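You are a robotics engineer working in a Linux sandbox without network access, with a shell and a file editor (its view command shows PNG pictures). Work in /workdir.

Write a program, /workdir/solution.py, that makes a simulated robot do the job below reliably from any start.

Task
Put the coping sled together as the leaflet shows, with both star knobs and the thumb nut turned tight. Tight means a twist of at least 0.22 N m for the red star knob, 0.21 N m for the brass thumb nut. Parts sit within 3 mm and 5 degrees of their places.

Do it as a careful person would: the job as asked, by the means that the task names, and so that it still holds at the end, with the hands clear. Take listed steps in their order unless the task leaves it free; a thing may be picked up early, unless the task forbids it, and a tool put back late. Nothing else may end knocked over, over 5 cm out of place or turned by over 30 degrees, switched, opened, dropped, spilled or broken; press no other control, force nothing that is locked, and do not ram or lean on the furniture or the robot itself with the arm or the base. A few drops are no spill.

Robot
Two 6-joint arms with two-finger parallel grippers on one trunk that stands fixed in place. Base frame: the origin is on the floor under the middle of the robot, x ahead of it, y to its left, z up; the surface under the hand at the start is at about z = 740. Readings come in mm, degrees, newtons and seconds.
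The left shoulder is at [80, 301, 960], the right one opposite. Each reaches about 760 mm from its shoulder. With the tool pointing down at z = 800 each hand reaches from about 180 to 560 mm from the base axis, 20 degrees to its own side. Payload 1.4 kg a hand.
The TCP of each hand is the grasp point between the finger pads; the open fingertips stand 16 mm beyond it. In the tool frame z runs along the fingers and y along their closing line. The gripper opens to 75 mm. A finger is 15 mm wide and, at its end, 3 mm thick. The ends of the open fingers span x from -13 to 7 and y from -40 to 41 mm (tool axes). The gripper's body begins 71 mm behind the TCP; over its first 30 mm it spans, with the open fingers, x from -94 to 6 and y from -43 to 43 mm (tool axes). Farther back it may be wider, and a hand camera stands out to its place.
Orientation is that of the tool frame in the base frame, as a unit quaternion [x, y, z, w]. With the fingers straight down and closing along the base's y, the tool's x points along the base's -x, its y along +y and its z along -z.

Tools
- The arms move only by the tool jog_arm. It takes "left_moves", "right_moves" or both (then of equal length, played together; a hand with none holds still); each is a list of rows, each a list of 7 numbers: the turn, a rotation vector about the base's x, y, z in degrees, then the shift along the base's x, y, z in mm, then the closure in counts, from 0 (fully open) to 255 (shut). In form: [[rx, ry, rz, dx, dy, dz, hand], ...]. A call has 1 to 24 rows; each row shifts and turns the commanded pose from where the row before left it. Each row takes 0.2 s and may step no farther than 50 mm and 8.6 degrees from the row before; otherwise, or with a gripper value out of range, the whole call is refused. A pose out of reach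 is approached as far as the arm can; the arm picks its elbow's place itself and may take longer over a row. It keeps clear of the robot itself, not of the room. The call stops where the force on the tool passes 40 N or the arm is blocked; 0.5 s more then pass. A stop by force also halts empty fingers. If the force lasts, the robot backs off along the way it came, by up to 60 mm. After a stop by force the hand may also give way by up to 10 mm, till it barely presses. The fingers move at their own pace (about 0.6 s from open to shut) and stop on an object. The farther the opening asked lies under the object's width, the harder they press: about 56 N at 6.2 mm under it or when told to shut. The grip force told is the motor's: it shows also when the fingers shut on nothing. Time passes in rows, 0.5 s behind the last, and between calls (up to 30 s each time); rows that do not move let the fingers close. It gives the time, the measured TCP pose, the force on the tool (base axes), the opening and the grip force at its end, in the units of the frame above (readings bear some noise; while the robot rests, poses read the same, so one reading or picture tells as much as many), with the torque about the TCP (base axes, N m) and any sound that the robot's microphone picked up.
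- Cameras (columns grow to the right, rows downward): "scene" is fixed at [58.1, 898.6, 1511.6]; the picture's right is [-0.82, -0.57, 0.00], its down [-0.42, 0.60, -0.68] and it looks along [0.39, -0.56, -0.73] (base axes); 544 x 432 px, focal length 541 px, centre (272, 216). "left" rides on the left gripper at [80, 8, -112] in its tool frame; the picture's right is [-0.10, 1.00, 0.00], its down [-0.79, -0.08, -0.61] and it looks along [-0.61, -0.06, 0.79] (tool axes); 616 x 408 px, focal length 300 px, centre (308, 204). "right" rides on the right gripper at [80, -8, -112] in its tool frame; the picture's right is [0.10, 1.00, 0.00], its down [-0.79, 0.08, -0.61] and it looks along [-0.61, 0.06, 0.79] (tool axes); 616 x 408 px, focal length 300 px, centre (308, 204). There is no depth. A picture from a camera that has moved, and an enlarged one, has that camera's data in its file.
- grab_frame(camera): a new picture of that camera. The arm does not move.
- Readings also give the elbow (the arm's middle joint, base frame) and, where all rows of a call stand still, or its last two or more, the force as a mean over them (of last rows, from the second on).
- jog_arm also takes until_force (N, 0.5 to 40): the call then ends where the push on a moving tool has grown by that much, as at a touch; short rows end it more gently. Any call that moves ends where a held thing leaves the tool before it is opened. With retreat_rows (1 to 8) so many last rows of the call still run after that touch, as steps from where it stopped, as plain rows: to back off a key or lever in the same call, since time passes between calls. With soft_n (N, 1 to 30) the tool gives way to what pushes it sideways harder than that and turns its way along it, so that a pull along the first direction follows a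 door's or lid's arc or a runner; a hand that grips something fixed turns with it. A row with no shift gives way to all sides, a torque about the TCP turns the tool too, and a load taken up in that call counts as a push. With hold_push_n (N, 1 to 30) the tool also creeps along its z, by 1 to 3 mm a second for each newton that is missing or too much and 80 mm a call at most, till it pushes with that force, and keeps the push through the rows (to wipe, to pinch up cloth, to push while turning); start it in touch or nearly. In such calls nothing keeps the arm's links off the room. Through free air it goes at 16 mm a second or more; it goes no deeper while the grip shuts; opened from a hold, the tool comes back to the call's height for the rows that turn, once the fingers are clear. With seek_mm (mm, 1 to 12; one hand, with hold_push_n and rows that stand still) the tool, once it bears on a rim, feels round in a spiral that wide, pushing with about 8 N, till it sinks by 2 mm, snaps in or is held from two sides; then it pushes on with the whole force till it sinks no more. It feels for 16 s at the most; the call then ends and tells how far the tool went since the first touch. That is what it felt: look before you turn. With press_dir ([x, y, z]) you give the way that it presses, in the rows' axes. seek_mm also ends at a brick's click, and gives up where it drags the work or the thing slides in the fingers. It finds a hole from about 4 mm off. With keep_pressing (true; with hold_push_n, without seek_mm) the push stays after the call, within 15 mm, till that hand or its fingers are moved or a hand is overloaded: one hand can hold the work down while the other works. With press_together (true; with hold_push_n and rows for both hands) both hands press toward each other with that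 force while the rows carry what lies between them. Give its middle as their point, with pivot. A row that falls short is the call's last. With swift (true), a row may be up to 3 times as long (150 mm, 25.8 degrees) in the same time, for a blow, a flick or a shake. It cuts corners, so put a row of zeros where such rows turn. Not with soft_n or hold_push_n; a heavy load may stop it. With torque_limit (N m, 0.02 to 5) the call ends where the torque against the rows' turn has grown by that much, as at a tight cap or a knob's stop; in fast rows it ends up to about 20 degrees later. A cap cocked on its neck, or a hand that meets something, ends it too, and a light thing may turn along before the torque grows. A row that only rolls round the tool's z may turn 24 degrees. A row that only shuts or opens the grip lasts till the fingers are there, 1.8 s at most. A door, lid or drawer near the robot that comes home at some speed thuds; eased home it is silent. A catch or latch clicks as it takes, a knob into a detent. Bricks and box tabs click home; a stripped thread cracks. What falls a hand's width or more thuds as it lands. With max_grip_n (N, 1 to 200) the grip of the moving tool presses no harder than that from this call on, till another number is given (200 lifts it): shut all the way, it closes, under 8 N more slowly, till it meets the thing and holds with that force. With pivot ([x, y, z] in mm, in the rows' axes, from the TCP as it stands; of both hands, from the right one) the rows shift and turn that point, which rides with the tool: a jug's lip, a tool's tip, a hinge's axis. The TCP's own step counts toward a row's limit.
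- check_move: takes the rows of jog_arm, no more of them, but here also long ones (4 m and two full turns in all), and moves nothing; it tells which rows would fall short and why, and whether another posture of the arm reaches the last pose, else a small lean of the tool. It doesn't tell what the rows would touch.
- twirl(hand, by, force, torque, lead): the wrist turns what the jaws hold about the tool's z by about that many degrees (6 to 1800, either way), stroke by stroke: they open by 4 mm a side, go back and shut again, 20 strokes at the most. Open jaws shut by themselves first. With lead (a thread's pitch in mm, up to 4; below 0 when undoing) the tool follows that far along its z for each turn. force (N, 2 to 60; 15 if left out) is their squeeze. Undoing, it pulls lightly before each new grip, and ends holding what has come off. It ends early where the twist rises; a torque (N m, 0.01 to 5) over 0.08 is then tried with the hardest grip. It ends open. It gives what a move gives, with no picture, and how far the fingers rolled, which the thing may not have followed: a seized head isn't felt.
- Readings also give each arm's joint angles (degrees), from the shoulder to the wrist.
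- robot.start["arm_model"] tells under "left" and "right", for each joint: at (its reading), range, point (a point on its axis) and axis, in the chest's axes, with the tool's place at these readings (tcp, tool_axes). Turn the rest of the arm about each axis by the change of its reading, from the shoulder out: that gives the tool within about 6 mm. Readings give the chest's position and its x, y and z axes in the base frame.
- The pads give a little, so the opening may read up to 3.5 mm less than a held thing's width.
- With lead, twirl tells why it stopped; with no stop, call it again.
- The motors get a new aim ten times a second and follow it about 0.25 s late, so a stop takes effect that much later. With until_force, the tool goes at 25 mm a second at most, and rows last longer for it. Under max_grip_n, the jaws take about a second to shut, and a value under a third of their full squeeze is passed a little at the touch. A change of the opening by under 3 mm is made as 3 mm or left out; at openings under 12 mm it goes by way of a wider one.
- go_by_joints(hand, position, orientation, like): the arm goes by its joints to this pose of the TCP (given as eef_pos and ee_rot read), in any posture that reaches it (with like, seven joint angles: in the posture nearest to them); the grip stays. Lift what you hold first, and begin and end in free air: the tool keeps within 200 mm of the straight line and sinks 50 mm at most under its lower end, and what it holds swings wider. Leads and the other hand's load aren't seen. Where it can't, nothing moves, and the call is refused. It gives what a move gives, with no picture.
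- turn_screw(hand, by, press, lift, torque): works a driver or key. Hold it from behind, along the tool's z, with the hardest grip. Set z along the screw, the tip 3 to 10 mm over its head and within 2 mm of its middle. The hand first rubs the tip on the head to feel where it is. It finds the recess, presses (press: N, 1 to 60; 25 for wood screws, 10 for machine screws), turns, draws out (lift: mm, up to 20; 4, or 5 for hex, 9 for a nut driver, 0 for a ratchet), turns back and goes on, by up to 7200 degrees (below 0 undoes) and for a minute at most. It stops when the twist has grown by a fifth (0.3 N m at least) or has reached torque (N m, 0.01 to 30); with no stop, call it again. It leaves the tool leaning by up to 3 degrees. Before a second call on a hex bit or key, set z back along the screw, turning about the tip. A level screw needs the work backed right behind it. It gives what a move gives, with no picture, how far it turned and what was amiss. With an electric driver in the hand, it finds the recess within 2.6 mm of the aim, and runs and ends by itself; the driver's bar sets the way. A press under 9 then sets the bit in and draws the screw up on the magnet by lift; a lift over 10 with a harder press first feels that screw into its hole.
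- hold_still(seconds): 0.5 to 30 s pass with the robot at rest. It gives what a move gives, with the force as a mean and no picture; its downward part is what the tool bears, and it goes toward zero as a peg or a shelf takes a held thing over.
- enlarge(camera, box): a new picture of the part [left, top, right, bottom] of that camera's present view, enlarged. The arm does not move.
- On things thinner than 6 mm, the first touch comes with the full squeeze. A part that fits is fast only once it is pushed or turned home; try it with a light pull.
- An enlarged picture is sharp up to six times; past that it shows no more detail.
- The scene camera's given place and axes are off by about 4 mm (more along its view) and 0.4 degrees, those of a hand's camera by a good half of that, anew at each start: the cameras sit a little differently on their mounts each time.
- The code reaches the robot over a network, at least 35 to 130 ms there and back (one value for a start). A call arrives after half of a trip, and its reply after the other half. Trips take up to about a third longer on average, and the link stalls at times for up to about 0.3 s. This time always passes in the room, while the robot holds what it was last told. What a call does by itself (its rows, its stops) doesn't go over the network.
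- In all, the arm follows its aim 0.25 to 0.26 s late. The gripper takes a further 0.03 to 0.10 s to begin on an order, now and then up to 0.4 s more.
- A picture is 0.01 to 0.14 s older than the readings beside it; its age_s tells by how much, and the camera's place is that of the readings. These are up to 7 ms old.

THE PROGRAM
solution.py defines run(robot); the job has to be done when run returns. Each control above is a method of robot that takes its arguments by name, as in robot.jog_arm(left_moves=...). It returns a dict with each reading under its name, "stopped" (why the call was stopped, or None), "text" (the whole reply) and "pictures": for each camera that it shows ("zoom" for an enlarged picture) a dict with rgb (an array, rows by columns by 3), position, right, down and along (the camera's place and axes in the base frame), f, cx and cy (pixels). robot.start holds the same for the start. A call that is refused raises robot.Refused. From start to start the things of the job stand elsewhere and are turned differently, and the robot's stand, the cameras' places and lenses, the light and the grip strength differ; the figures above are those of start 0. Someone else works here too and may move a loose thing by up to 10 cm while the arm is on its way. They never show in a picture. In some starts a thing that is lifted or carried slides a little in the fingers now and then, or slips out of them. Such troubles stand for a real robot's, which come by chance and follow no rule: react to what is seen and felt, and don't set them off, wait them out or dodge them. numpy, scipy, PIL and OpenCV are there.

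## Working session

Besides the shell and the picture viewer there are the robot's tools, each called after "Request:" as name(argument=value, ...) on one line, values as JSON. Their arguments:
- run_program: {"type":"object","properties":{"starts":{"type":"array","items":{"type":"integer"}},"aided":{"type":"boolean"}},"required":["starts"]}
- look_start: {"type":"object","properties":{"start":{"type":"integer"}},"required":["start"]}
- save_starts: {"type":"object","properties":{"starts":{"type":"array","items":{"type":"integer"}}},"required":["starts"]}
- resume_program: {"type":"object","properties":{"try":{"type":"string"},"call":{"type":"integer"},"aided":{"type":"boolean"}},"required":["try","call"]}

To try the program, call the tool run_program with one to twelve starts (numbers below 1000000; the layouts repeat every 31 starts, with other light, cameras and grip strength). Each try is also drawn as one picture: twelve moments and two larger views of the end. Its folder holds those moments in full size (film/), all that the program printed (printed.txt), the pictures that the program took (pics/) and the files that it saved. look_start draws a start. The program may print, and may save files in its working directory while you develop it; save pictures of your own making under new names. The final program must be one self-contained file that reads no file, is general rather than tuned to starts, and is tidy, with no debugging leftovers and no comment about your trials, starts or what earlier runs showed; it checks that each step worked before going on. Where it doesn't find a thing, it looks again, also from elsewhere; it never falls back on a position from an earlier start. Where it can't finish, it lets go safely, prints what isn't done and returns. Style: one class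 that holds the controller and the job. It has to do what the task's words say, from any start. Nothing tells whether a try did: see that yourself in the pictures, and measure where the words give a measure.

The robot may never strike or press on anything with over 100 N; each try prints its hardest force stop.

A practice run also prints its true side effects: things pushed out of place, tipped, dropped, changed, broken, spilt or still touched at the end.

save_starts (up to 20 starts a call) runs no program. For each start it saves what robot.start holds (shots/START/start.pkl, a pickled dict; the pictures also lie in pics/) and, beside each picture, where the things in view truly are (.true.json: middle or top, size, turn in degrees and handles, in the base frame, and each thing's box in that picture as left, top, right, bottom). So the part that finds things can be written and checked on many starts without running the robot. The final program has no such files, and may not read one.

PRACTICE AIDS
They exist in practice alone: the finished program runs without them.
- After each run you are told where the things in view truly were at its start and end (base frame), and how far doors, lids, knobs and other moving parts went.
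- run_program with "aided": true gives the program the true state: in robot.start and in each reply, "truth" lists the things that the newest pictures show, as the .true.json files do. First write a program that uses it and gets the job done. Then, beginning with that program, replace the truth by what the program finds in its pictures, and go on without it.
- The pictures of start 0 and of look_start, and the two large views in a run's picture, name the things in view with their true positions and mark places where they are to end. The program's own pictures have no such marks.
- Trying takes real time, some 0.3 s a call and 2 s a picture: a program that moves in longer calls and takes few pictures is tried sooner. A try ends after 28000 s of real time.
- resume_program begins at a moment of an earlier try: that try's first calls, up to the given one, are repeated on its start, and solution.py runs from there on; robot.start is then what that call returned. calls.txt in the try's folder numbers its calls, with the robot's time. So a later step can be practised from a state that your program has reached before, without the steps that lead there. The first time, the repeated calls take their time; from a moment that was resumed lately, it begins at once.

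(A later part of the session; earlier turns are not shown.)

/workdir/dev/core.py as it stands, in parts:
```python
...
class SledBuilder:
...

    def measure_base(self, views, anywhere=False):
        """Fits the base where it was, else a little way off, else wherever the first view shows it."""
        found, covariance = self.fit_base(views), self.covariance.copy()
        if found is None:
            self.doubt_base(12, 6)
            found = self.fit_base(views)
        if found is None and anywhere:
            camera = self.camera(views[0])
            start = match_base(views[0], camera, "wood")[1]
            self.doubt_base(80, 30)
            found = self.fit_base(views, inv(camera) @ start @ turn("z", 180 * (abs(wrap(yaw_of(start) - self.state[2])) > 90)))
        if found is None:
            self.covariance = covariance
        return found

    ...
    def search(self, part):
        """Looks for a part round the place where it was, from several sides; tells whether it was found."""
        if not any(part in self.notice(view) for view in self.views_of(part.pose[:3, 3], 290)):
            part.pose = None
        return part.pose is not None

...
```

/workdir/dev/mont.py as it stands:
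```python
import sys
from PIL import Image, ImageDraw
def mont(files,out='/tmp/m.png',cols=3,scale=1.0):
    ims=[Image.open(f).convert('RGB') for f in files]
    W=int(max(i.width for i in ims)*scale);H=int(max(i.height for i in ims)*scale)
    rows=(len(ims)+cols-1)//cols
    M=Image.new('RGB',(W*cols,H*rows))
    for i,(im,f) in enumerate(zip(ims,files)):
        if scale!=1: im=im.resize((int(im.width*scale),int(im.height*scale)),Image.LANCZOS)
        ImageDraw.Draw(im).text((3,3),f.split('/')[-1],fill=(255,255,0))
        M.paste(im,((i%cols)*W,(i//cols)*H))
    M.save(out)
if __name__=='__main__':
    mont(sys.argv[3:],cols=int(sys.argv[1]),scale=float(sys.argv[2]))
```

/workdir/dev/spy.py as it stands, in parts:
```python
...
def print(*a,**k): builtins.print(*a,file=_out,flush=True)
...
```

```bash
cd /workdir; f(){ sed -n "/^\[$2 /,/^\[$3 /p" runs/042_start$1/log.txt | grep -v "stops so far" | cut -c1-150 | sed 's/measure_/m_/; s/| sh.*//' | grep -v -E "inspect|check_seat| mount "; echo; }; f 36 369 377; f 45 102 110; f 45 456 464; f 9 426 444; f 43 36 62; f 35 319 330; f 34 449 466; f 42 70 86
```

```text
[369 389s] choose knob l t15 c2.3
True [ [421. -71. 738.] 35 h 270 to [478. 168. 799.] 69
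[371 396s] take False
[371 396s] choose knob l t25 c3.9
True [ [ 470. -118.  739.] 35 h 270 to [478. 168. 799.] 114
[373 402s] take False
[373 402s] choose knob l t35 c7.2
True [ [ 484. -136.  738.] 36 h 270 to [478. 168. 799.] 129
[376 408s] m_loose sh 0.96/0.91 n 97 d [ 0.2 -0.1  0.5  0.   0.7  0.5]
[378 410s] m_loose sh 0.99/0.98 n 96 d [ 0.2 -0.1 -0.1 -0.1  2.2  0.1]
[381 413s] m_held True w 36.0 sh 0.99/1.00 n 88 d [ 0.5 -0.3 -1.   0.7  0.5  0.4]
[383 415s] m_held True w 36.0 sh 1.00/1.00 n 89 d [ 0.  -0.1 -0.1  0.   0.2  0.1]
[383 415s] take True
[385 420s] m_held True w 36.0 sh 0.98/0.92 n 87 d [ 0.1 -0.  -0.  -0.   0.1  0. ]
[387 420s] misfit z75 [  0.6  -0.1   0.    0.7   1.1 -22.6] 
[390 422s] misfit z74 [ 0.4 -0.   0.   0.1  0.9 -6.4] 
[393 424s] misfit z74 [ 1.1  0.9  0.  -1.9  1.6 -6.8] 
[393 424s] aim 0.9539553892220974
[397 427s] misfit z75 [ 0.5 -0.3  0.   0.5  0.3  6.8] 
[397 427s] enter True
[398 429s] thread_on True
[402 431s] choose knob r t15 c8.1 relay
True [ [ 442. -373.  740.] 23 h 342 to [410. -60. 740.] 36
[406 441s] m_loose sh 0.90/0.96 n 87 d [ 0.1  0.2  0.1 -0.4  0.2  0.4]
[408 443s] m_loose sh 0.90/0.95 n 85 d [ 0.3 -0.   0.5 -0.4  0.4  0.7]
[411 447s] m_held True w 36.4 sh 0.95/0.96 n 70 d [ 0.2  0.   0.8 -0.2  1.   0.3]
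[413 448s] m_held True w 36.4 sh 0.97/0.97 n 72 d [ 0.   0.1 -0.1 -0.2  0.1  0.1]
[413 448s] take True
[415 451s] m_held True w 36.4 sh 0.95/0.96 n 70 d [ 0.   0.   0.  -0.1  0.   0.1]
[420 457s] m_loose sh 0.88/0.94 n 84 d [-0.1  0.1 -0.6  0.8  0.7 -0. ]
[420 457s] choose knob l t15 c2.3
True [ [410. -59. 740.] 35 h 306 to [384. 154. 799.] -42
[424 466s] m_loose sh 0.90/0.88 n 86 d [ 0.2 -0.  -0.1  0.1 -0.1 -0.8]
[426 468s] m_loose sh 0.93/0.88 n 88 d [-0.1 -0.  -0.5 -1.  -0.6 -1. ]
[429 472s] m_held True w 36.4 sh 0.97/0.94 n 70 d [-0.2  0.  -0.6  0.4  0.3  0.2]
[431 474s] m_held True w 36.4 sh 0.96/0.92 n 69 d [-0.   0.  -0.1 -0.   0.1  0.1]
[431 474s] take True
[433 478s] m_held True w 36.4 sh 0.99/0.98 n 70 d [ 0.1  0.1  0.2 -0.1  0.1  0.1]
[435 478s] misfit z75 [ -0.4   0.2  -0.   -1.   -0.8 -21.8] 
[438 480s] misfit z74 [-0.1 -0.2 -0.  -0.5 -0.3 -6.2] 
[441 482s] misfit z74 [ 0.2  0.4  0.  -2.4  0.8 -6.1] 
[441 482s] aim 1.0710176236143871
[445 485s] misfit z75 [ 0.  -0.7 -0.   0.2  0.5  7.1] 
[445 485s] enter True
[446 487s] thread_on True
[450 489s] choose grip r t25 c7.5
True [ [ 257. -281.  741.] 0 h 90 to [306. 150. 752.] -21
[454 500s] m_loose sh 1.00/1.00 n 131 d [-0.2  0.2 -0.   0.3 -3.1  4.2]
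[456 502s] m_loose sh 0.99/0.99 n 137 d [-0.4  0.1 -0.   0.2 -4.6  4.4]
[459 505s] m_held True w 31.1 sh 0.96/0.94 n 92 d [-0.7  0.1 -0.  -0.9 -0.5  0.2]
[461 507s] m_held True w 31.1 sh 0.95/0.94 n 90 d [-0.1 -0.  -0.   0.  -0.1  0. ]
[461 507s] take True
[463 511s] m_held True w 31.1 sh 0.96/0.96 n 92 d [ 0.  -0.   0.   0.  -0.1  0.1]
[465 511s] misfit z95 [  0.9  -0.4  -0.    5.7   0.5 -12.5] 
[468 513s] misfit z94 [ 0.   0.3  0.   1.4 -2.8 -9.2] 
[471 515s] misfit z94 [ 1.   0.9 -0.  -0.2 -0.7 -1.8] 
[474 517s] misfit z94 [ 0.6  1.1 -0.  -1.1 -2.3 -3.6] 
[477 518s] misfit z94 [ 0.4  1.2 -0.  -1.5 -2.7 -5.8] 
[480 520s] misfit z94 [ 0.4  1.2 -0.  -1.5 -2.6 -5.9] 
[483 522s] misfit z94 [ 0.2  1.3  0.  -1.7 -2.9 -7.8] 
[486 523s] misfit z94 [ 0.2  1.2 -0.  -1.4 -2.4 -8.5] 
[486 523s] aim 0.9441403370683608
[490 526s] misfit z95 [ 1.   0.9 -0.  -0.5 -1.1  5.7] 
[490 526s] enter True
[497 536s] lower True 0.3
[497 536s] thread_on True
[501 540s] choose nut r t25 c5.6
True [ [ 523. -238.  740.] 0 h 0 to [306. 149. 822.] 69
[504 544s] m_loose sh 0.85/0.91 n 58 d [-0.1  0.3  0.   0.6  0.1 -0.7]
[506 546s] m_loose sh 0.96/0.97 n 69 d [-0.2  0.3 -0.   0.3  0.3 -0.3]
[509 549s] m_held True w 27.6 sh 1.00/1.00 n 46 d [-0.1  0.3  0.  -0.2 -0.3  0.1]
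[511 551s] m_held True w 27.6 sh 1.00/1.00 n 46 d [-0.   0.2  0.  -0.  -0.   0. ]
[511 551s] take True
[513 555s] m_held True w 27.6 sh 1.00/1.00 n 46 d [-0.   0.1  0.   0.  -0.  -0. ]
[515 555s] misfit z95 [ -0.2  -0.4  -0.    3.1  -2.1 -22.1] 
[518 558s] misfit z94 [ 0.  -0.4  0.   0.5 -0.8 -6.8] 
[521 559s] misfit z94 [-0.1  0.3 -0.  -1.8 -2.6 -7.5] 
[524 561s] misfit z94 [-0.2  0.2 -0.  -1.5 -2.7 -7.7] 
[527 562s] misfit z94 [-0.   0.  -0.  -1.  -1.9 -6.7] 
[527 562s] aim 0.7468618649434637
[531 565s] misfit z95 [ 0.9 -0.4 -0.   0.5  0.6  5.2] 
[531 565s] enter True
[532 567s] thread_on True
   #533 jog_arm: right hand out of reach, approached as far as the arm can: row 1 (row 1: the arm can't take that pose from this posture; short by 0.0
mounted 12 {'t0': 1343, 'go_by_joints': 2, 'jog_arm': 811, 'grab_frame': 209, 'enlarge': 235} cpu 74

[102 118s] choose block l t15 c2.6
True [ [378.  45. 742.] 166 h 180 to [486. 307. 752.] 180
[104 123s] take False
[104 123s] choose block l t15 c2.7
True [ [427.  36. 740.] 166 h 180 to [486. 307. 752.] 180
[106 125s] take False
[106 125s] choose block l t15 c2.7
True [ [456.  31. 740.] 167 h 180 to [486. 307. 752.] 180
[109 127s] m_loose sh 1.00/1.00 n 120 d [-0.3  0.3 -0.  -0.3  0.1 -0.3]
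[111 130s] m_loose sh 1.00/1.00 n 120 d [-0.2  0.2 -0.  -0.1  0.2 -0.5]
[114 132s] m_held True w 25.1 sh 0.99/1.00 n 80 d [-0.2  0.3 -0.1  0.2  0.9 -0. ]
[119 134s] m_held True w 25.1 sh 1.00/1.00 n 98 d [-0.   0.   0.  -0.1 -0.  -0.1]
[119 134s] take True
[121 138s] m_held True w 25.1 sh 0.99/1.00 n 80 d [-0.  -0.   0.   0.1 -0.   0.1]
[123 138s] misfit z75 [  0.6  -0.3  -0.3  -0.   -0.1 -20.3] 
[126 140s] misfit z74 [ 0.3 -0.1 -0.3 -1.2 -0.4 -6.9] 
[129 141s] misfit z74 [ 0.2  0.1 -0.1 -2.1 -0.6 -6.9] 
[132 142s] misfit z74 [ 0.7  0.1  0.1 -2.3  1.1 -7. ] 
[135 144s] misfit z74 [ 0.7  0.1  0.1 -2.3  1.1 -7.1] 
[138 145s] misfit z74 [ 0.7  0.1  0.1 -2.4  1.1 -7.2] 
[141 147s] misfit z74 [ 0.3  0.1 -0.1 -2.4 -0.5 -7.2] 
[141 147s] aim 1.020993791844743
[145 150s] misfit z75 [ 0.3 -0.7 -0.1 -0.5 -0.4  7. ] 
[145 150s] enter True
[150 159s] wiggle 
[153 163s] lower True -0.6
[153 163s] thread_on True
[157 166s] choose block l t15 c3.0
True [ [369. 239. 741.] 66 h 0 to [485. 212. 752.] 0
[160 170s] m_loose sh 1.00/1.00 n 120 d [ 0.2 -0.4  0.   0.1  0.  -0.2]
[162 172s] m_loose sh 1.00/1.00 n 120 d [ 0.2 -0.4  0.1  1.  -0.2 -0.9]
[165 175s] m_held True w 25.1 sh 1.00/1.00 n 80 d [ 0.4 -0.5  0.1  0.4  0.1 -0.2]
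[170 177s] m_held True w 25.1 sh 0.98/1.00 n 96 d [ 0.  -0.  -0.   0.1 -0.  -0.1]
[170 177s] take True
[172 180s] m_held True w 25.1 sh 0.97/0.98 n 78 d [ 0. -0. -0. -0. -0. -0.]
[174 180s] misfit z75 [  0.3   0.3   0.2  -2.8  -0.9 -22.7] 
[177 182s] misfit z74 [ 0.2  0.3 -0.2 -2.1 -1.2 -9.5] 
[180 184s] misfit z74 [ 0.4  0.5 -0.2 -3.  -0.7 -8.4] 
[183 185s] misfit z74 [ 0.7  0.1 -0.1 -2.   0.7 -6. ] 
[183 185s] aim 0.8306179486067778
[187 188s] misfit z75 [ 0.6 -0.6 -0.  -0.3  0.4  6.7] 
[187 188s] enter True
[192 198s] wiggle 
[195 202s] lower True -1.0
[195 202s] thread_on True
[199 206s] choose spacer l t25 c4.3
True [ [ 352. -168.  738.] 0 h 300 to [486. 307. 770.] 15
[202 211s] m_loose sh 1.00/1.00 n 64 d [ 0.   0.3  0.  -0.5  0.4  0.3]
[204 213s] m_loose sh 1.00/1.00 n 64 d [ 0.   0.2  0.  -1.7 -0.2 -0.3]
[207 216s] m_held True w 18.4 sh 1.00/1.00 n 29 d [ 0.2  0.5  0.1  2.5  1.1 -0.4]
[209 218s] m_held True w 18.4 sh 1.00/1.00 n 29 d [ 0.  0. -0.  0. -0. -0.]
[209 218s] take True
[211 222s] m_held True w 18.4 sh 1.00/1.00 n 29 d [ 0.  0.  0. -0.  0. -0.]
[213 222s] misfit z75 [ -0.2   0.3  -0.   -0.4  -1.8 -21.6] 
[216 224s] misfit z74 [ 0.   0.5 -0.  -2.1 -1.1 -9. ] 
[219 226s] misfit z74 [ 0.3  0.8 -0.  -2.5  0.6 -8.1] 
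[222 227s] misfit z74 [ 0.1  0.9 -0.  -2.5  0.2 -6.4] 
[222 227s] aim 0.9036362022529575
[226 230s] misfit z75 [ 0.2 -0.1 -0.  -0.5  0.1  6.2] 
[226 230s] enter True
[229 234s] lower True 0.5
[229 234s] thread_on True
[233 237s] choose spacer l t25 c4.4
True [ [ 405. -151.  739.] 0 h 315 to [485. 212. 770.] 0
[236 242s] m_loose sh 1.00/1.00 n 64 d [ 0.1  0.1  0.  -0.  -0.2  0.1]
[238 244s] m_loose sh 1.00/1.00 n 64 d [ 0.1  0.1  0.  -1.6 -0.9 -0.7]
[241 247s] m_held True w 18.1 sh 1.00/1.00 n 38 d [-0.   0.2  0.   0.6  0.6 -0.2]
[243 249s] m_held True w 18.1 sh 1.00/1.00 n 38 d [ 0.1  0.1  0.   0.1 -0.1 -0.1]
[243 249s] take True
[245 253s] m_held True w 18.1 sh 1.00/1.00 n 38 d [ 0.1 -0.  -0.   0.1 -0.  -0. ]
[247 253s] misfit z75 [  0.3   0.2   0.   -1.5  -1.6 -21.4] 
[250 255s] misfit z74 [ 0.2  0.4  0.  -1.8 -2.2 -8.5] 
[253 257s] misfit z74 [ 0.6  1.   0.  -2.4  0.8 -7.9] 
[253 257s] aim 1.0971903928723368
[257 260s] misfit z75 [ 0.5  0.1 -0.  -0.   0.2  7.3] 
[257 260s] enter True
[261 265s] lower True 0.1
[261 265s] thread_on True
[265 269s] choose bar l t15 c2.4
True [ [442. 474. 740.] 153 h 180 to [486. 260. 784.] 90
[268 272s] m_loose sh 1.00/1.00 n 136 d [ 0.   0.  -0.   1.2  0.2  1.3]
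[270 274s] m_loose sh 1.00/0.88 n 136 d [ 0.  -0.1  0.1  2.1 -0.6  1. ]
[273 278s] m_held True w 29.2 sh 1.00/0.84 n 94 d [-0.  -0.  -0.1  0.1  0.9 -0.1]
[278 280s] m_held True w 29.2 sh 1.00/1.00 n 103 d [ 0.   0.1 -0.  -0.1  0.  -0.1]
[278 280s] take True
[280 283s] m_held True w 29.2 sh 1.00/0.97 n 92 d [ 0.  -0.1  0.   0.  -0.   0.1]
[282 283s] misfit z75 [  0.2  -0.9  -0.1   0.   -0.7 -16.5] 
[285 285s] misfit z74 [ 0.2 -0.3 -0.  -1.6 -0.6 -7.5] 
[288 287s] misfit z74 [ 0.4  0.3  0.  -4.4  0.4 -7.4] 
[291 288s] misfit z74 [ 0.4 -0.8 -0.   2.3 -0.1 -3. ] 
[294 290s] misfit z74 [ 0.5  0.7  0.  -3.8  0.5 -5.4] 
[297 291s] misfit z74 [ 0.5  0.8  0.  -2.4  0.4 -7. ] 
[297 291s] aim 0.9826381501934619
[301 294s] misfit z75 [0.4 0.  0.  0.  0.4 5.5] 
[301 294s] enter True
[306 304s] wiggle 
[310 312s] wiggle 
[311 313s] lower True -0.7
[311 313s] thread_on True
[315 317s] choose washer l t25 c4.1
True [ [508. -30. 756.] 0 h 300 to [486. 307. 794.] 15
[318 322s] m_loose sh 1.00/0.96 n 48 d [ 0.   0.2  0.   0.2 -0.5 -0.5]
[320 324s] m_loose sh 1.00/0.97 n 48 d [-0.   0.2  0.   0.3 -1.1 -1. ]
[323 327s] m_held True w 25.4 sh 1.00/1.00 n 32 d [ 1.1 -0.3 -0.   1.1 -1.  -0.2]
[325 329s] m_held True w 25.4 sh 1.00/1.00 n 32 d [ 0.1 -0.1 -0.   0.2 -0.3 -0.2]
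[325 329s] take True
[327 332s] m_held True w 25.4 sh 1.00/1.00 n 32 d [-0.  -0.1 -0.   0.1 -0.1 -0.1]
[329 332s] misfit z75 [ -0.    0.3   0.    1.6  -1.5 -23.1] 
[332 334s] misfit z74 [ 0.1  0.4 -0.   0.   0.4 -7.7] 
[335 336s] misfit z74 [-0.1  1.   0.  -2.  -0.2 -7. ] 
[335 336s] aim 0.9876214576893333
[339 339s] misfit z75 [-0.2 -0.2  0.   0.5 -0.4  7.2] 
[339 339s] enter True
[340 340s] lower True 1.2
[340 340s] thread_on True
[344 343s] choose washer l t35 c7.4
True [ [508. -88. 755.] 0 h 330 to [485. 212. 794.] -30
[347 348s] m_loose sh 0.98/0.98 n 47 d [ 0.   0.   0.   0.8 -0.1 -0.6]
[349 350s] m_loose sh 0.98/0.97 n 47 d [-0.   0.  -0.  -0.3 -2.2 -1.2]
[352 353s] m_held True w 26.7 sh 1.00/1.00 n 32 d [-0.7  0.3  0.   0.2 -0.4 -0.5]
[354 355s] m_held True w 26.7 sh 1.00/1.00 n 30 d [-0.1  0.1 -0.   0.1 -0.  -0.1]
[354 355s] take True
[356 358s] m_held True w 26.7 sh 1.00/1.00 n 30 d [-0.   0.1  0.   0.  -0.  -0. ]
[358 358s] misfit z75 [  0.3   0.1  -0.    0.3   0.8 -21.7] 
[361 360s] misfit z74 [ 0.1  0.7 -0.  -1.1  0.2 -8.5] 
[364 362s] misfit z74 [ 0.1  1.  -0.  -2.5  0.2 -7.2] 
[364 362s] aim 1.0068158820903637
[368 365s] misfit z75 [ 0.  -0.4  0.   0.1  0.1  6.4] 
[368 365s] enter True
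[369 367s] lower True 2.5
[369 367s] thread_on True
[373 369s] choose knob l t15 c2.2
True [ [360. -49. 738.] 24 h 306 to [486. 307. 799.] 54
[376 376s] m_loose sh 0.96/0.93 n 92 d [ 0.2  0.1 -0.   0.2 -0.3 -1. ]
[378 378s] m_loose sh 0.96/0.93 n 91 d [-0.1  0.1 -0.5 -1.2 -1.4 -1. ]
[381 381s] m_held True w 36.5 sh 0.97/0.96 n 76 d [ 0.1  0.3  2.   1.4  1.8 -0.3]
[383 383s] m_held True w 36.5 sh 1.00/1.00 n 78 d [ 0.   0.1 -0.  -0.  -0.  -0. ]
[383 383s] take True
[385 387s] m_held True w 36.2 sh 0.99/1.00 n 81 d [-1.5 -1.  -1.6 -0.2  0.3 -2.6]
[387 387s] misfit z75 [  0.2   1.6   0.    1.6  -0.4 -21.4] 
[390 389s] misfit z74 [ 0.5 -0.8 -0.   4.5 -0.1 -6.4] 
[393 390s] misfit z74 [ 0.5  1.1  0.  -4.7  0.5 -7.5] 
[396 392s] misfit z74 [ 0.5  0.3  0.  -0.5  0.2 -7. ] 
[399 393s] misfit z74 [ 0.4  0.8  0.  -3.2  0.2 -7.3] 
[399 393s] aim 1.0351674982095762
[403 396s] misfit z75 [ 0.4  0.   0.  -1.  -0.1  8.7] 
[403 396s] enter True
[404 398s] thread_on True
[408 400s] choose knob r t15 c8.2 relay
True [ [ 533. -179.  737.] -13 h 378 to [350.   0. 740.] 36
[412 409s] m_loose sh 0.91/0.91 n 89 d [ 0.1  0.  -0.1 -0.4  0.4  0.5]
[414 411s] m_loose sh 0.90/0.90 n 91 d [-0.2 -0.1 -0.5 -0.7  0.5  1.2]
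[417 414s] m_held True w 36.5 sh 0.90/0.92 n 74 d [-0.4 -0.  -0.3  0.2 -1.6  0.5]
[419 416s] m_held True w 36.5 sh 0.89/0.90 n 73 d [-0.1  0.  -0.  -0.2 -0.1  0.2]
[419 416s] take True
[421 419s] m_held True w 36.5 sh 0.91/0.91 n 75 d [-0.   0.  -0.  -0.1 -0.1  0.1]
[426 425s] m_loose sh 0.93/0.97 n 92 d [-0.1  0.1  0.4 -0.6 -0.6  1.1]
[426 425s] choose knob l t15 c2.1
True [ [350.  -0. 741.] 36 h 270 to [485. 213. 799.] 75
[430 433s] m_loose sh 0.90/0.85 n 89 d [ 0.3  0.2  0.4  0.2 -0.3 -0.7]
[432 436s] m_loose sh 0.91/0.81 n 90 d [ 0.1 -0.   0.4  0.1 -0.5 -0.8]
[435 439s] m_held True w 36.5 sh 0.94/0.85 n 77 d [ 0.4 -0.   0.7 -0.1  0.4 -0.1]
[437 441s] m_held True w 36.5 sh 0.95/0.89 n 78 d [ 0.  0.  0.  0.  0. -0.]
[437 441s] take True
[439 444s] m_held True w 36.5 sh 0.94/0.85 n 77 d [ 0.   0.   0.  -0.   0.1  0. ]
[441 444s] misfit z75 [ -0.4  -0.6  -0.   -1.1   0.1 -18.5] 
[444 446s] misfit z74 [-0.  -0.1 -0.   0.9  0.1 -7.4] 
[447 448s] misfit z74 [ 0.   0.6  0.  -2.7  0.5 -7.7] 
[447 448s] aim 1.0597673001595642
[451 451s] misfit z75 [-0.1 -0.2 -0.  -1.2  0.1  5.3] 
[451 451s] enter True
[452 453s] thread_on True
[456 456s] choose grip r t25 c11.8 relay
True [ [594. -85. 739.] 0 h 15 to [350.  60. 740.] 45
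[460 471s] m_loose sh 0.99/0.99 n 130 d [-0.3  0.3  0.  -1.7 -0.5  2.3]
[460 471s] take False
[460 471s] choose grip r t25 c10.7 relay
True [ [592. -98. 742.] 0 h 30 to [350.  60. 740.] 30
[463 480s] m_loose sh 1.00/1.00 n 134 d [-0.4  0.2  0.  -1.8 -1.2  2.5]
[465 482s] m_loose sh 1.00/1.00 n 138 d [-0.4  0.4  0.  -3.1 -2.   0.6]
[468 485s] m_held True w 31.1 sh 1.00/1.00 n 90 d [-0.5  0.6 -0.   1.1 -0.2  2. ]
[470 486s] m_held True w 31.1 sh 0.98/0.98 n 88 d [-0.1  0.2 -0.  -0.1 -0.  -0. ]
[470 486s] take True
[472 489s] m_held True w 31.1 sh 0.96/0.96 n 86 d [-0.  0. -0. -0. -0.  0.]
[477 496s] m_loose sh 1.00/1.00 n 132 d [-0.4  0.3 -0.  -0.7 -2.4  2.6]
[477 496s] choose grip l t15 c2.5
True [ [350.  60. 743.] 30 h 240 to [477. 135. 752.] 120
[481 506s] m_loose sh 0.99/0.99 n 123 d [-0.   0.3 -0.  -0.1  0.3  0.3]
[483 509s] m_loose sh 1.00/0.99 n 132 d [ 0.2  0.2 -0.   0.7  0.3 -0.1]
[486 511s] m_held True w 31.6 sh 0.95/0.94 n 84 d [ 0.7  0.  -0.  -0.1  1.3 -0.5]
[488 513s] m_held True w 31.6 sh 0.94/0.92 n 83 d [ 0.  -0.  -0.  -0.1 -0.1 -0.2]
[488 513s] take True
[490 517s] m_held True w 31.6 sh 0.92/0.91 n 80 d [ 0.  -0.1 -0.   0.1  0.   0.1]
[492 517s] misfit z95 [ -0.1  -0.4  -0.    0.5   1.2 -21.3] 
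[495 520s] misfit z94 [ 0.1  0.   0.  -2.   1.7 -8.6] 
< truncated lines 282-688 >
...   0.3  -0.   -2.9   1.8 -28.2] 
[520 535s] misfit z94 [ 0.1 -0.2 -0.  -1.1 -0.5 -7.5] 
[523 537s] misfit z94 [ 1.   0.1  0.  -2.2  0.6 -7.2] 
[526 538s] misfit z94 [ 1.  -0.4 -0.  -1.1  2.2 -6.2] 
[529 540s] misfit z94 [ 0.8 -0.3 -0.  -1.5  1.  -6.8] 
[529 540s] aim 0.8950540859574163
[533 542s] misfit z95 [ 0.  -0.9  0.  -0.6 -0.2  5.7] 
[533 542s] enter True
[534 544s] thread_on True
mounted 12 {'t0': 1399, 'go_by_joints': 3, 'jog_arm': 858, 'grab_frame': 190, 'enlarge': 258} cpu 68

[70 104s] m_loose sh 0.98/0.97 n 134 d [ 0.3 -0.1  0.1 -1.4 -0.3  0.8]
[70 104s] choose guard l t15 c3.3
True [ [511. 479. 741.] 90 h 0 to [527. 173. 752.] -78
[74 111s] m_loose sh 0.55/0.71 n 85 d [ 1.   0.4 -0.  -1.4  0.6 -1.4]
[76 115s] m_loose sh 1.00/0.99 n 80 d [ 0.1  0.1  0.1  0.9 -0.9  1. ]
[79 118s] m_held True w 5.4 sh 1.00/1.00 n 70 d [-0.3 -0.   0.4 -0.7 -2.2 -0.5]
[84 120s] m_held True w 5.4 sh 1.00/1.00 n 100 d [-0.1  4.1 -0.  -2.1 -0.1 -7.1]
[84 120s] take True
[87 127s] m_held True w 5.4 sh 1.00/1.00 n 64 d [-0.  -0.1  0.1 -0.3  0.   0.6]
[89 127s] misfit z24 [ -0.6  -0.4  -0.   -0.5  -0.3 -20.7] 
[92 129s] misfit z23 [-0.2 -0.1  0.2 -1.1  0.8 -7.9] 
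[95 131s] misfit z23 [-0.5  0.4 -0.1 -5.   0.1 -8.8] 
[98 132s] misfit z23 [-0.4  0.3 -0.1 -4.9  0.4 -8.7] 
[101 134s] misfit z23 [-0.1  0.3 -0.1 -4.4  1.6 -8.8] 
[104 135s] misfit z23 [-0.8  0.4 -0.2 -4.8 -1.1 -8.2] 
[107 136s] misfit z23 [-0.   0.2 -0.1 -4.   1.7 -8.6] 
[110 138s] misfit z23 [-0.5  0.3 -0.1 -4.3 -0.2 -8.3] 
[113 139s] misfit z23 [-0.3 -0.  -0.1 -2.4  0.8 -7.4] 
[113 139s] aim 0.8896789483861601
[117 142s] misfit z24 [-0.5 -1.  -0.   0.1 -0.3  5.5] 
[117 142s] enter True
[118 144s] lower True 1.1
[118 144s] thread_on True
[122 147s] choose block l t15 c2.8
True [ [365. 336. 741.] 61 h 0 to [435. 251. 752.] 12
[125 153s] m_loose sh 1.00/1.00 n 120 d [ 0.1 -0.3 -0.  -0.7  0.2  0.7]
[127 156s] m_loose sh 1.00/1.00 n 120 d [ 0.2 -0.2  0.4  0.7  1.1  0. ]
[130 159s] m_held True w 25.2 sh 1.00/1.00 n 79 d [ 0.3 -0.2 -0.1 -0.7  0.  -0.5]
[135 160s] m_held True w 25.2 sh 1.00/1.00 n 97 d [-0.  -0.1 -0.   0.1 -0.  -0.1]
[135 160s] take True
[137 164s] m_held True w 25.2 sh 0.99/1.00 n 78 d [ 0.   0.   0.  -0.1 -0.  -0. ]
[139 164s] misfit z75 [  0.1   0.   -0.5  -0.1   0.4 -21.3] 
[142 166s] misfit z74 [ 0.2 -0.3 -0.2  1.6  0.5 -8. ] 
[145 167s] misfit z74 [ 0.   0.2  0.5 -1.   0.4 -7.5] 
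[148 169s] misfit z74 [-0.1  0.4 -0.1 -2.2 -0.3 -7.5] 
[151 170s] misfit z74 [ 0.   0.6 -0.1 -3.2  0.5 -7.7] 
[151 170s] aim 1.1777470909306675
[155 173s] misfit z75 [-0.1 -0.6 -0.1 -1.3  0.1  6.3] 
[155 173s] enter True
[160 180s] lower True -0.8
[160 180s] thread_on True
[164 183s] choose block l t15 c3.3
True [ [521. 339. 740.] 21 h 0 to [454. 158. 752.] 12
[167 186s] m_loose sh 1.00/1.00 n 120 d [ 0.1 -0.1 -0.  -0.  -0.  -0.1]
[169 189s] m_loose sh 1.00/1.00 n 120 d [ 0.1  0.1 -0.1  0.2  0.  -0.3]
[172 192s] m_held True w 24.8 sh 1.00/1.00 n 80 d [-0.2 -0.  -0.  -0.3 -1.  -0.2]
[177 194s] m_held True w 24.8 sh 1.00/0.99 n 99 d [ 0.  -0.  -0.   0.1 -0.  -0.1]
[177 194s] take True
[179 197s] m_held True w 24.8 sh 0.97/0.99 n 77 d [-0. -0. -0.  0. -0.  0.]
[181 197s] misfit z75 [ -0.1   0.4  -0.1  -1.6   1.  -21.3] 
[184 199s] misfit z74 [ 0.3  0.2  0.2 -1.1  2.2 -7.7] 
[187 200s] misfit z74 [-0.2  0.5  0.1 -2.3  0.4 -7.7] 
[187 200s] aim 1.0664647437751165
[191 203s] misfit z75 [-0.6 -0.4  0.1 -1.6  0.   5.5] 
[191 203s] enter True
[196 211s] lower True -1.0
[196 211s] thread_on True
[200 214s] choose spacer r t15 c9.4 relay
True [ [ 477. -264.  739.] 0 h 345 to [350. -60. 740.] 105
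[204 228s] m_loose sh 1.00/1.00 n 64 d [-0.   0.2 -0.  -1.2  0.2  1.5]
[206 230s] m_loose sh 1.00/1.00 n 64 d [-0.1  0.1 -0.  -1.6  0.2  1.7]
[209 233s] m_held True w 18.7 sh 1.00/1.00 n 34 d [-0.2  0.1  0.  -0.   2.   0.5]
[211 235s] m_held True w 18.7 sh 1.00/1.00 n 34 d [-0.1  0.1  0.  -0.1  0.   0.1]
[211 235s] take True
[213 239s] m_held True w 18.7 sh 1.00/1.00 n 34 d [ 0.   0.  -0.  -0.1  0.   0. ]
[218 245s] m_loose sh 1.00/1.00 n 64 d [ 0.   0.1 -0.  -1.8  0.5  2. ]
[218 245s] choose spacer l t15 c2.6
True [ [352. -58. 742.] 105 h 210 to [435. 251. 770.] 147
[222 259s] m_loose sh 1.00/1.00 n 64 d [ 0.1  0.1 -0.  -0.2  0.2  0.3]
[224 261s] m_loose sh 1.00/1.00 n 64 d [ 0.1 -0.1  0.   0.1  0.1 -0.1]
[227 264s] m_held True w 18.0 sh 1.00/1.00 n 32 d [ 0.2 -0.1  0.   0.4  0.3 -0.3]
[229 266s] m_held True w 18.0 sh 1.00/1.00 n 32 d [ 0.1 -0.1 -0.  -0.  -0.  -0.1]
[229 266s] take True
[231 270s] m_held True w 18.0 sh 1.00/1.00 n 32 d [ 0.  -0.1  0.  -0.  -0.  -0. ]
[233 270s] misfit z75 [ -0.5   0.    0.   -0.7  -4.1 -22.5] 
[236 272s] misfit z74 [-0.1  0.1  0.  -1.1 -2.2 -8. ] 
[239 273s] misfit z74 [ 0.6  0.6  0.  -3.8  0.1 -7.9] 
[242 275s] misfit z74 [ 0.7  0.1 -0.  -0.9  0.5 -7.4] 
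[245 276s] misfit z74 [ 0.7  0.4  0.  -3.1  0.7 -7.9] 
[245 276s] aim 1.201520481085441
[249 280s] misfit z75 [ 0.6 -1.2 -0.   1.1  0.1  7.7] 
[249 280s] enter True
[252 284s] lower True 0.3
[252 284s] thread_on True
[256 287s] choose spacer r t45 c19.8 relay
True [ [ 696. -114.  739.] 0 h 30 to [350. -60. 740.] 75
[260 302s] m_loose sh 1.00/1.00 n 64 d [-0.1  0.2 -0.  -3.5 -2.1  2.1]
[262 304s] m_loose sh 1.00/1.00 n 64 d [-0.1  0.1 -0.  -4.  -2.4  2.1]
[265 307s] m_held True w 18.0 sh 0.98/0.96 n 48 d [-0.6 -0.1  0.  -0.1 -1.7  0.1]
[267 308s] m_held True w 18.0 sh 0.98/0.96 n 48 d [-0.1 -0.   0.  -0.1 -0.1  0. ]
[267 308s] take True
[269 312s] m_held True w 18.0 sh 0.90/0.87 n 44 d [ 0.  -0.1  0.   0.   0.   0. ]
[274 318s] m_loose sh 1.00/1.00 n 64 d [-0.1 -0.  -0.  -3.9 -1.8  2.8]
[274 318s] choose spacer l t15 c2.7
True [ [349. -60. 743.] 75 h 240 to [454. 158. 770.] 102
[278 328s] m_loose sh 1.00/1.00 n 64 d [ 0.1  0.2  0.  -0.2  0.4  0.4]
[280 331s] m_loose sh 1.00/1.00 n 64 d [ 0.2 -0.   0.   1.  -0.5 -0.1]
[283 334s] m_held True w 18.4 sh 1.00/1.00 n 28 d [ 0.3 -0.1 -0.  -0.3  0.6 -0.2]
[285 336s] m_held True w 18.4 sh 1.00/1.00 n 28 d [ 0.1 -0.  -0.  -0.  -0.1 -0.1]
[285 336s] take True
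[287 339s] m_held True w 18.4 sh 1.00/1.00 n 28 d [ 0.1 -0.  -0.  -0.1 -0.2 -0. ]
[289 339s] misfit z75 [ -0.1   0.   -0.   -3.5  -4.8 -21.3] 
[292 341s] misfit z74 [ 0.1  0.2  0.  -1.9 -2.7 -7.9] 
[295 343s] misfit z74 [ 1.2  0.2  0.  -2.9  1.  -6.4] 
[298 344s] misfit z74 [ 1.  -0.4  0.  -0.1  0.  -6.1] 
[301 346s] misfit z74 [ 1.1 -0.1 -0.  -1.2  0.4 -6.2] 
[304 348s] misfit z74 [ 1.1 -0.1 -0.  -1.4  0.5 -6.4] 
[304 348s] aim 0.8831501809413097
[308 350s] misfit z75 [ 0.6 -1.3 -0.   1.3 -0.5  7. ] 
[308 350s] enter True
[311 355s] lower True 0.4
[311 355s] thread_on True
[315 358s] choose bar l t15 c2.9
True [ [458. 443. 740.] 106 h 0 to [445. 204. 784.] -78
[318 364s] m_loose sh 1.00/0.99 n 136 d [ 0.   0.2  0.  -0.6  0.   0.7]
[320 366s] m_loose sh 1.00/1.00 n 136 d [ 0.   0.2  0.  -0.1 -0.1  0.8]
[323 369s] m_held True w 29.2 sh 1.00/0.99 n 93 d [-0.1  0.3 -0.  -0.3 -1.5 -0.4]
[328 371s] m_held True w 29.2 sh 1.00/1.00 n 107 d [-0.1 -0.1 -0.   0.1 -0.  -0.1]
[328 371s] take True
[331 379s] m_held True w 29.2 sh 0.93/0.93 n 87 d [-0.   0.1 -0.  -0.1  0.   0.1]
[333 379s] misfit z75 [ -0.4  -0.7  -0.   -0.3  -3.6 -20.1] 
[336 381s] misfit z74 [-0.2 -0.5  0.4  0.2  0.5 -7.5] 
[339 382s] misfit z74 [-0.3 -0.2 -0.4 -1.   0.2 -7.5] 
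[342 384s] misfit z74 [-0.2  0.5 -0.4 -4.5  1.1 -7.6] 
[345 386s] misfit z74 [-0.3  0.1  0.1 -1.8  0.4 -5.6] 
[345 386s] aim 0.8222598409517587
[349 388s] misfit z75 [-0.4 -0.6  0.1 -1.7  0.3  6.4] 
[349 388s] enter True
[354 398s] wiggle 
[358 406s] wiggle 
[359 407s] lower True -0.7
[359 407s] thread_on True
[363 410s] choose washer l t35 c7.8
True [ [537. -56. 756.] 0 h 330 to [435. 251. 794.] -33
[366 415s] m_loose sh 1.00/1.00 n 48 d [ 0.2  0.1 -0.   0.5 -0.1 -0.6]
[368 417s] m_loose sh 1.00/0.99 n 48 d [ 0.2  0.1 -0.   1.6 -0.2 -1.2]
[371 420s] m_held True w 26.9 sh 1.00/0.99 n 37 d [-0.8  0.4  0.  -0.2 -1.  -0.5]
[373 422s] m_held True w 26.9 sh 0.97/1.00 n 36 d [-0.   0.1  0.   0.1 -0.1 -0.1]
[373 422s] take True
[375 426s] m_held True w 26.9 sh 0.97/0.98 n 36 d [ 0.   0.1  0.  -0.  -0.  -0. ]
[377 426s] misfit z75 [ -0.4   0.2  -0.   -2.4  -0.8 -20.7] 
[380 428s] misfit z74 [-0.1  0.5  0.  -2.2 -0.2 -8.4] 
[383 430s] misfit z74 [-0.2  0.7  0.  -1.9  0.1 -5.8] 
[383 430s] aim 0.8970398726809592
[387 432s] misfit z75 [-0.2 -0.2 -0.  -0.  -0.1  1.9] 
[388 436s] wiggle 
[390 436s] misfit z75 [-0.4  0.3  0.  -0.5 -1.3  8.4] 
[390 436s] enter True
[391 438s] lower True 1.6
[391 438s] thread_on True
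[395 441s] choose washer l t35 c7.5
True [ [ 508. -106.  756.] 0 h 315 to [454. 158. 794.] -33
[398 446s] m_loose sh 1.00/1.00 n 48 d [ 0.2  0.1 -0.   0.9 -0.9 -1.1]
[400 448s] m_loose sh 1.00/1.00 n 48 d [ 0.2  0.  -0.   0.9 -2.3 -1.4]
[403 452s] m_held True w 25.5 sh 1.00/1.00 n 30 d [ 0.1  0.1 -0.   0.8  0.3 -0.9]
[405 453s] m_held True w 25.5 sh 1.00/1.00 n 30 d [ 0.  -0.  -0.   0.3 -0.4 -0.2]
[405 453s] take True
[407 457s] m_held True w 25.5 sh 1.00/1.00 n 30 d [-0.  -0.  -0.   0.2 -0.2 -0.1]
[409 457s] misfit z75 [  0.    0.1   0.    1.1  -0.3 -19.2] 
[412 459s] misfit z74 [ 0.1  0.3  0.  -1.3  0.1 -9.2] 
[415 461s] misfit z74 [-0.1  1.6  0.  -3.  -0.2 -9.1] 
[418 462s] misfit z74 [-0.1  1.6  0.  -2.9 -0.2 -8.9] 
[421 464s] misfit z74 [-0.1  1.4  0.  -2.6 -0.  -7.9] 
[421 464s] aim 1.104435536658256
[425 467s] misfit z75 [-0.4  0.   0.   0.3 -1.   8. ] 
[425 467s] enter True
[426 469s] lower True 0.7
[426 469s] thread_on True
[430 472s] choose knob l t15 c2.7
True [ [366.  69. 738.] 62 h 306 to [435. 251. 799.] 51
[433 478s] m_loose sh 0.94/0.91 n 92 d [ 0.4  0.1 -0.3  0.4 -0.6 -1.3]
[435 480s] m_loose sh 0.93/0.91 n 87 d [ 0.4  0.1 -0.3  1.2 -1.2 -1.1]
[438 483s] m_held True w 36.4 sh 0.96/0.98 n 70 d [ 0.7  0.1 -0.2 -0.1 -0.1 -0.6]
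[440 485s] m_held True w 36.4 sh 0.97/0.99 n 74 d [ 0.2  0.5 -0.3 -0.  -0.1 -2.9]
[440 485s] take True
[442 488s] m_held True w 36.4 sh 0.99/1.00 n 73 d [ 0.  -0.1  0.3  0.1 -0.1 -0.2]
[444 488s] misfit z75 [ -0.2   0.6   0.   -3.1   1.7 -23.5] 
[447 490s] misfit z74 [ 0.2  0.4 -0.  -1.   2.7 -6.7] 
[450 492s] misfit z74 [-0.6  0.6  0.  -1.5  0.3 -6.9] 
[453 494s] misfit z74 [-0.6  0.6  0.  -1.6  0.5 -7. ] 
[456 495s] misfit z74 [-0.5  0.9  0.  -3.   0.8 -7.1] 
[456 495s] aim 1.088738498584861
[460 498s] misfit z75 [-0.8 -0.5  0.  -0.7 -0.   6.9] 
[460 498s] enter True
[461 500s] thread_on True
[465 502s] choose knob l t25 c3.7
True [ [ 391. -141.  737.] 24 h 270 to [454. 157. 799.] 102
[468 507s] m_loose sh 0.94/0.88 n 89 d [ 0.2  0.   0.7 -0.1 -0.7 -1.5]
[470 509s] m_loose sh 0.98/0.96 n 98 d [ 0.4 -0.1 -0.1 -1.6 -1.7 -0.9]
[473 513s] m_held True w 36.4 sh 0.99/0.96 n 84 d [ 0.7  0.   0.5 -0.1  0.6 -0.3]
[475 515s] m_held True w 36.4 sh 0.99/0.98 n 84 d [ 0.1 -0.   0.  -0.  -0.  -0. ]
[475 515s] take True
[477 519s] m_held True w 36.0 sh 0.98/0.96 n 83 d [-2.3 -0.2 -0.2  0.1 -0.7 -2.2]
[479 519s] misfit z75 [ -0.6   1.7   0.    2.3  -0.6 -13.5] 
[482 521s] misfit z74 [  0.2   0.8   0.   -0.3   0.9 -11.2] 
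[485 523s] misfit z74 [ 0.1  1.1  0.  -2.9  1.4 -7.6] 
[488 525s] misfit z74 [ 0.   1.1  0.  -2.8  1.1 -7.6] 
[488 525s] aim 1.0523450031311088
[492 528s] misfit z75 [-0.4  0.1  0.  -0.  -0.1  6. ] 
[492 528s] enter True
[493 530s] thread_on True
[497 532s] choose grip r t15 c9.0 relay
True [ [ 539. -273.  737.] 0 h 0 to [370. -40. 740.] 45
[501 544s] m_loose sh 0.99/0.99 n 125 d [-0.3  0.3  0.  -1.4 -0.   2.2]
[503 547s] m_loose sh 0.99/0.99 n 130 d [-0.2  0.3  0.  -1.6  1.   2.3]
[506 550s] m_held True w 31.3 sh 0.98/1.00 n 99 d [-0.2  0.2 -0.   0.8 -2.8 -0. ]
[508 552s] m_held True w 31.3 sh 0.97/0.97 n 97 d [-0.   0.1 -0.   0.1  0.  -0.1]
[508 552s] take True
[510 554s] m_held True w 31.3 sh 0.97/0.99 n 98 d [ 0.2 -2.9 -0.1  2.4  0.2  0. ]
[515 560s] m_loose sh 0.99/0.99 n 122 d [ 0.1  0.2  0.  -1.4 -1.   2.9]
[515 560s] choose grip l t15 c3.0
True [ [373. -41. 743.] 45 h 270 to [462.  79. 752.] 42
[519 569s] m_loose sh 0.99/0.99 n 122 d [ 0.   0.4 -0.  -0.2  0.3  0.4]
[521 571s] m_loose sh 1.00/0.99 n 131 d [ 0.3  0.3  0.  -2.1  0.2 -0.2]
[524 574s] m_held True w 30.6 sh 0.96/0.95 n 77 d [ 0.8  0.3  0.   1.2 -0.2 -0.5]
[526 576s] m_held True w 30.6 sh 0.94/0.92 n 75 d [ 0.2  0.   0.  -0.  -0.1 -0.2]
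[526 576s] take True
[528 578s] m_held True w 30.6 sh 0.94/0.92 n 75 d [ 0.1  0.   0.  -0.  -0.  -0.1]
[530 578s] misfit z95 [ -0.9  -0.4   0.   -3.8  -7.5 -13.9] 
[533 581s] misfit z94 [-0.1 -0.3  0.   0.1 -1.6 -3.1] 
[536 583s] misfit z94 [ 0.4  0.5 -0.  -1.7  0.2 -5.9] 
[539 584s] misfit z94 [ 0.6  0.5 -0.  -1.5  1.  -7.5] 
[539 584s] aim 0.9502743341618933
[543 587s] misfit z95 [ 0.1 -0.4 -0.  -0.3  0.5  6.9] 
[543 587s] enter True
[549 596s] lower True -0.9
[549 596s] thread_on True
[553 600s] choose nut r t35 c13.1
True [ [624. -67. 738.] 0 h 30 to [463.  79. 822.] 12
[557 613s] m_loose sh 0.96/0.97 n 69 d [-0.2  0.3 -0.  -1.9 -1.1  1.8]
[559 615s] m_loose sh 0.95/0.95 n 72 d [-0.2  0.3  0.  -2.7 -0.7  1.9]
[562 618s] m_held True w 27.5 sh 0.96/0.98 n 48 d [-0.   0.3  0.   0.4 -2.2  0.5]
[564 620s] m_held True w 27.5 sh 0.98/1.00 n 49 d [-0.   0.2 -0.  -0.1 -0.1  0. ]
[564 620s] take True
[566 623s] m_held True w 27.5 sh 1.00/1.00 n 50 d [-0.  -0.   0.  -0.1 -0.1  0.1]
[568 623s] misfit z95 [ 1.2 -1.2 -0.   8.  -1.9 -6.7] 
[571 625s] misfit z94 [ 0.4  0.2  0.  -2.4 -0.6 -7.9] 
[574 627s] misfit z94 [-0.3 -0.3 -0.  -1.6 -1.4 -8.1] 
[574 627s] aim 0.8674225806551656
[578 630s] misfit z95 [-0.9  0.3  0.  -3.5 -2.8  0.4] 
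[578 630s] enter False
[580 632s] m_held True w 27.5 sh 0.96/0.95 n 48 d [-0. -0.  0. -0. -0.  0.]
[582 632s] misfit z94 [ 0.1  0.1  0.  -0.6  2.1 -8.3] 
[585 634s] misfit z94 [ -1.5   0.    0.   -2.4  -2.1 -10.2] 
[588 636s] misfit z94 [-1.6 -0.1 -0.  -2.  -2.2 -9.9] 
[591 637s] misfit z94 [-1.6 -0.2 -0.  -2.1 -2.  -9.6] 
[594 639s] misfit z94 [-1.4 -0.3 -0.  -1.4 -1.1 -9.1] 
[594 639s] aim 0.977037386008279
[598 642s] misfit z95 [-1.6 -0.1  0.  -2.4 -1.8  0.5] 
[599 646s] wiggle 
[601 646s] misfit z95 [-2.5  0.8 -0.  -8.5 -4.3  0.2] 
[601 646s] enter False
[603 648s] m_held True w 27.5 sh 0.98/0.97 n 49 d [-0.  0. -0. -0.  0.  0.]
[605 648s] misfit z94 [ 0.4 -0.1 -0.   0.   2.7 -3. ] 
[608 650s] misfit z94 [-1.4 -0.1 -0.  -2.6 -2.7 -6.7] 
[611 652s] misfit z94 [ -1.6   0.3  -0.   -3.3  -3.1 -12.1] 
[614 653s] misfit z94 [ -1.3   0.1   0.   -2.   -1.8 -11.5] 
[614 653s] aim 1.2359769749816787
[618 656s] misfit z95 [-1.3  0.1  0.  -3.  -2.5  0.6] 
[618 656s] enter False
[620 658s] m_held True w 27.5 sh 1.00/1.00 n 50 d [ 0.  0. -0. -0.  0.  0.]
[622 658s] misfit z94 [  0.1   0.1   0.   -0.5   4.3 -10.3] 
[625 660s] misfit z94 [ -1.2   0.7  -0.   -2.3  -3.2 -12.7] 
[628 662s] misfit z94 [ -0.9   0.9  -0.   -2.4  -2.6 -12.1] 
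[631 664s] misfit z94 [ -0.8   0.8  -0.   -2.   -2.1 -10.4] 
[631 664s] aim 1.1133662699373552
[635 667s] misfit z95 [ 0.1 -0.2  0.   0.1  0.5  5.3] 
[635 667s] enter True
[636 668s] thread_on True
mounted 12 {'t0': 1555, 'go_by_joints': 4, 'jog_arm': 955, 'grab_frame': 204, 'enlarge': 276} cpu 93
```

```bash
cd /workdir; cat > dev/lg.py <<'E'
import sys,re
run,a,b=sys.argv[1],int(sys.argv[2]),int(sys.argv[3]);n=0
for l in open(f'/workdir/runs/{run}/log.txt'):
    m=re.match(r'\[(\d+) |\s+#(\d+) ',l)
    if m: n=int(m[1] or m[2])
    if a<=n<=b and not re.search(r'\] (check_seat|mount) ',l) and not re.search(r'stops so far: \d+, the hardest at \d+ N$',l.strip()):
        print(re.sub(r' +',' ',re.sub(r'\| sh.*','',l.strip()).replace('measure_',''))[:170])
E
sed -i "s/elif l and not re.match(r'True \\\\\[|.\* done ',l)/elif l and not re.match(r'True \\\\[|.* done |.*hardest at \\\\d+ N\$',l)/" dev/sm.py; grep -n "hardest" dev/sm.py | cut -c1-150
python3 dev/lg.py 042_start9 428 441; echo; python3 dev/lg.py 042_start43 49 58; cd runs; python3 ../dev/mont.py 3 0.6 042_start43/f0056_guard.jpg 042_start35/f0328_washer.jpg 042_start34/f0462_grip.jpg 042_start42/f0074_guard.jpg 042_start31/f0457_nut.jpg 042_start9/f0546_grip.jpg
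```

```text
11:            elif l and not re.match(r'True \[|.* done |.*hardest at \d+ N$',l): print(' {%s}'%l.strip()[:90],end='')
[430 467s] loose sh 1.00/1.00 n 48 d [ 0.1 -0.1 -0. -0. -0.1 0.1]
[432 470s] loose sh 1.00/1.00 n 48 d [-0.1 0.1 0. -2.2 -1.7 -0.7]
[434 472s] held False w 0.0 sh 1.00/1.00 n 48 d [-0.1 0.1 0. -2.2 -1.7 -0.7]
[436 475s] take False
[436 475s] choose washer l t15 c3.0
True [ [445. -43. 739.] 15 h 315 to [469. 161. 794.] 35
[439 477s] loose sh 0.98/1.00 n 47 d [ 0. 0. -0. -0.1 -0. 0.1]
[441 479s] loose sh 1.00/0.99 n 48 d [-0. -0.1 0. 1. -0.1 -0.4]

[49 70s] held True w 5.2 sh 1.00/1.00 n 90 d [ 0. -0.1 0. 0.3 -0.1 -0.3]
[49 70s] take True
[51 76s] held True w 5.2 sh 1.00/1.00 n 65 d [-0. -0.1 -0.1 0.1 -0. -0. ]
[56 81s] loose sh 0.37/0.30 n 44 d [0.1 0.2 2.7 5. 0.6 0.3]
[58 86s] search chip guard [574. 359. 743.]
[58 86s] choose guard l t15 c3.4
True [ [574. 359. 743.] 93 h 180 to [384. 97. 752.] 99
```

View /tmp/m.png

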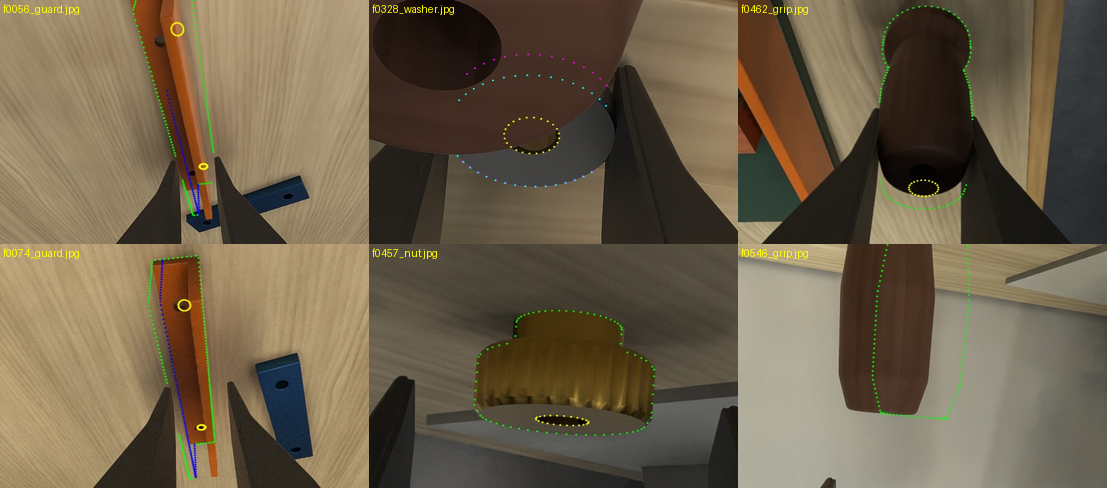

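```bash
cd /workdir; python3 dev/lg.py 042_start43 36 40; python3 dev/lg.py 042_start9 408 428 | tail -8;  python3 dev/lg.py 042_start9 542 548
```

```text
[36 43s] look_round True [443. 107. 99.]
[36 43s] plan_slide [0. 0. 0.] 0 parts
[36 43s] choose guard l t15 c11.4 relay
True [ [626. 363. 740.] -21 h 0 to [570. 360. 740.] 90
[40 64s] loose sh 1.00/1.00 n 99 d [ 0.1 -0.2 0. -1.3 0.2 1.3]
[414 446s] loose sh 1.00/0.99 n 48 d [-0. -0.3 -0. -2.9 2. 2.7]
[417 449s] held True w 25.4 sh 1.00/0.94 n 32 d [ 0.2 -0.2 0. -0.6 -2.5 0.3]
[419 451s] held True w 25.4 sh 1.00/1.00 n 33 d [-0. -0. 0. -0.2 -0.1 0.2]
[419 451s] take True
[421 453s] held True w 25.4 sh 1.00/1.00 n 33 d [-0. -0. 0. -0.1 -0. 0.1]
[426 458s] loose sh 1.00/1.00 n 48 d [-0.1 -0.2 -0. -2.8 -0.7 2.3]
[426 458s] choose washer l t15 c2.9
True [ [446. -43. 742.] 15 h 330 to [469. 161. 794.] 20
[542 588s] inspect [ 0.1 -0.2 1. 0.2 -0.1 0.4] sh 0.97/0.96 n 95 d [ 0.1 -0.2 25. 0.3 -0.1 0.3]
[542 588s] choose grip r t70 c45.0 relay
True [ [ 786. -158. 739.] 0 h 15 to [410. -40. 740.] 60
[546 609s] loose sh 0.10/0.00 n 10 d [-0. -0.2 -0. -1.6 1.5 1.6]
[546 609s] search walnut grip False
[546 609s] take False
[546 609s] choose NONE walnut grip
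```

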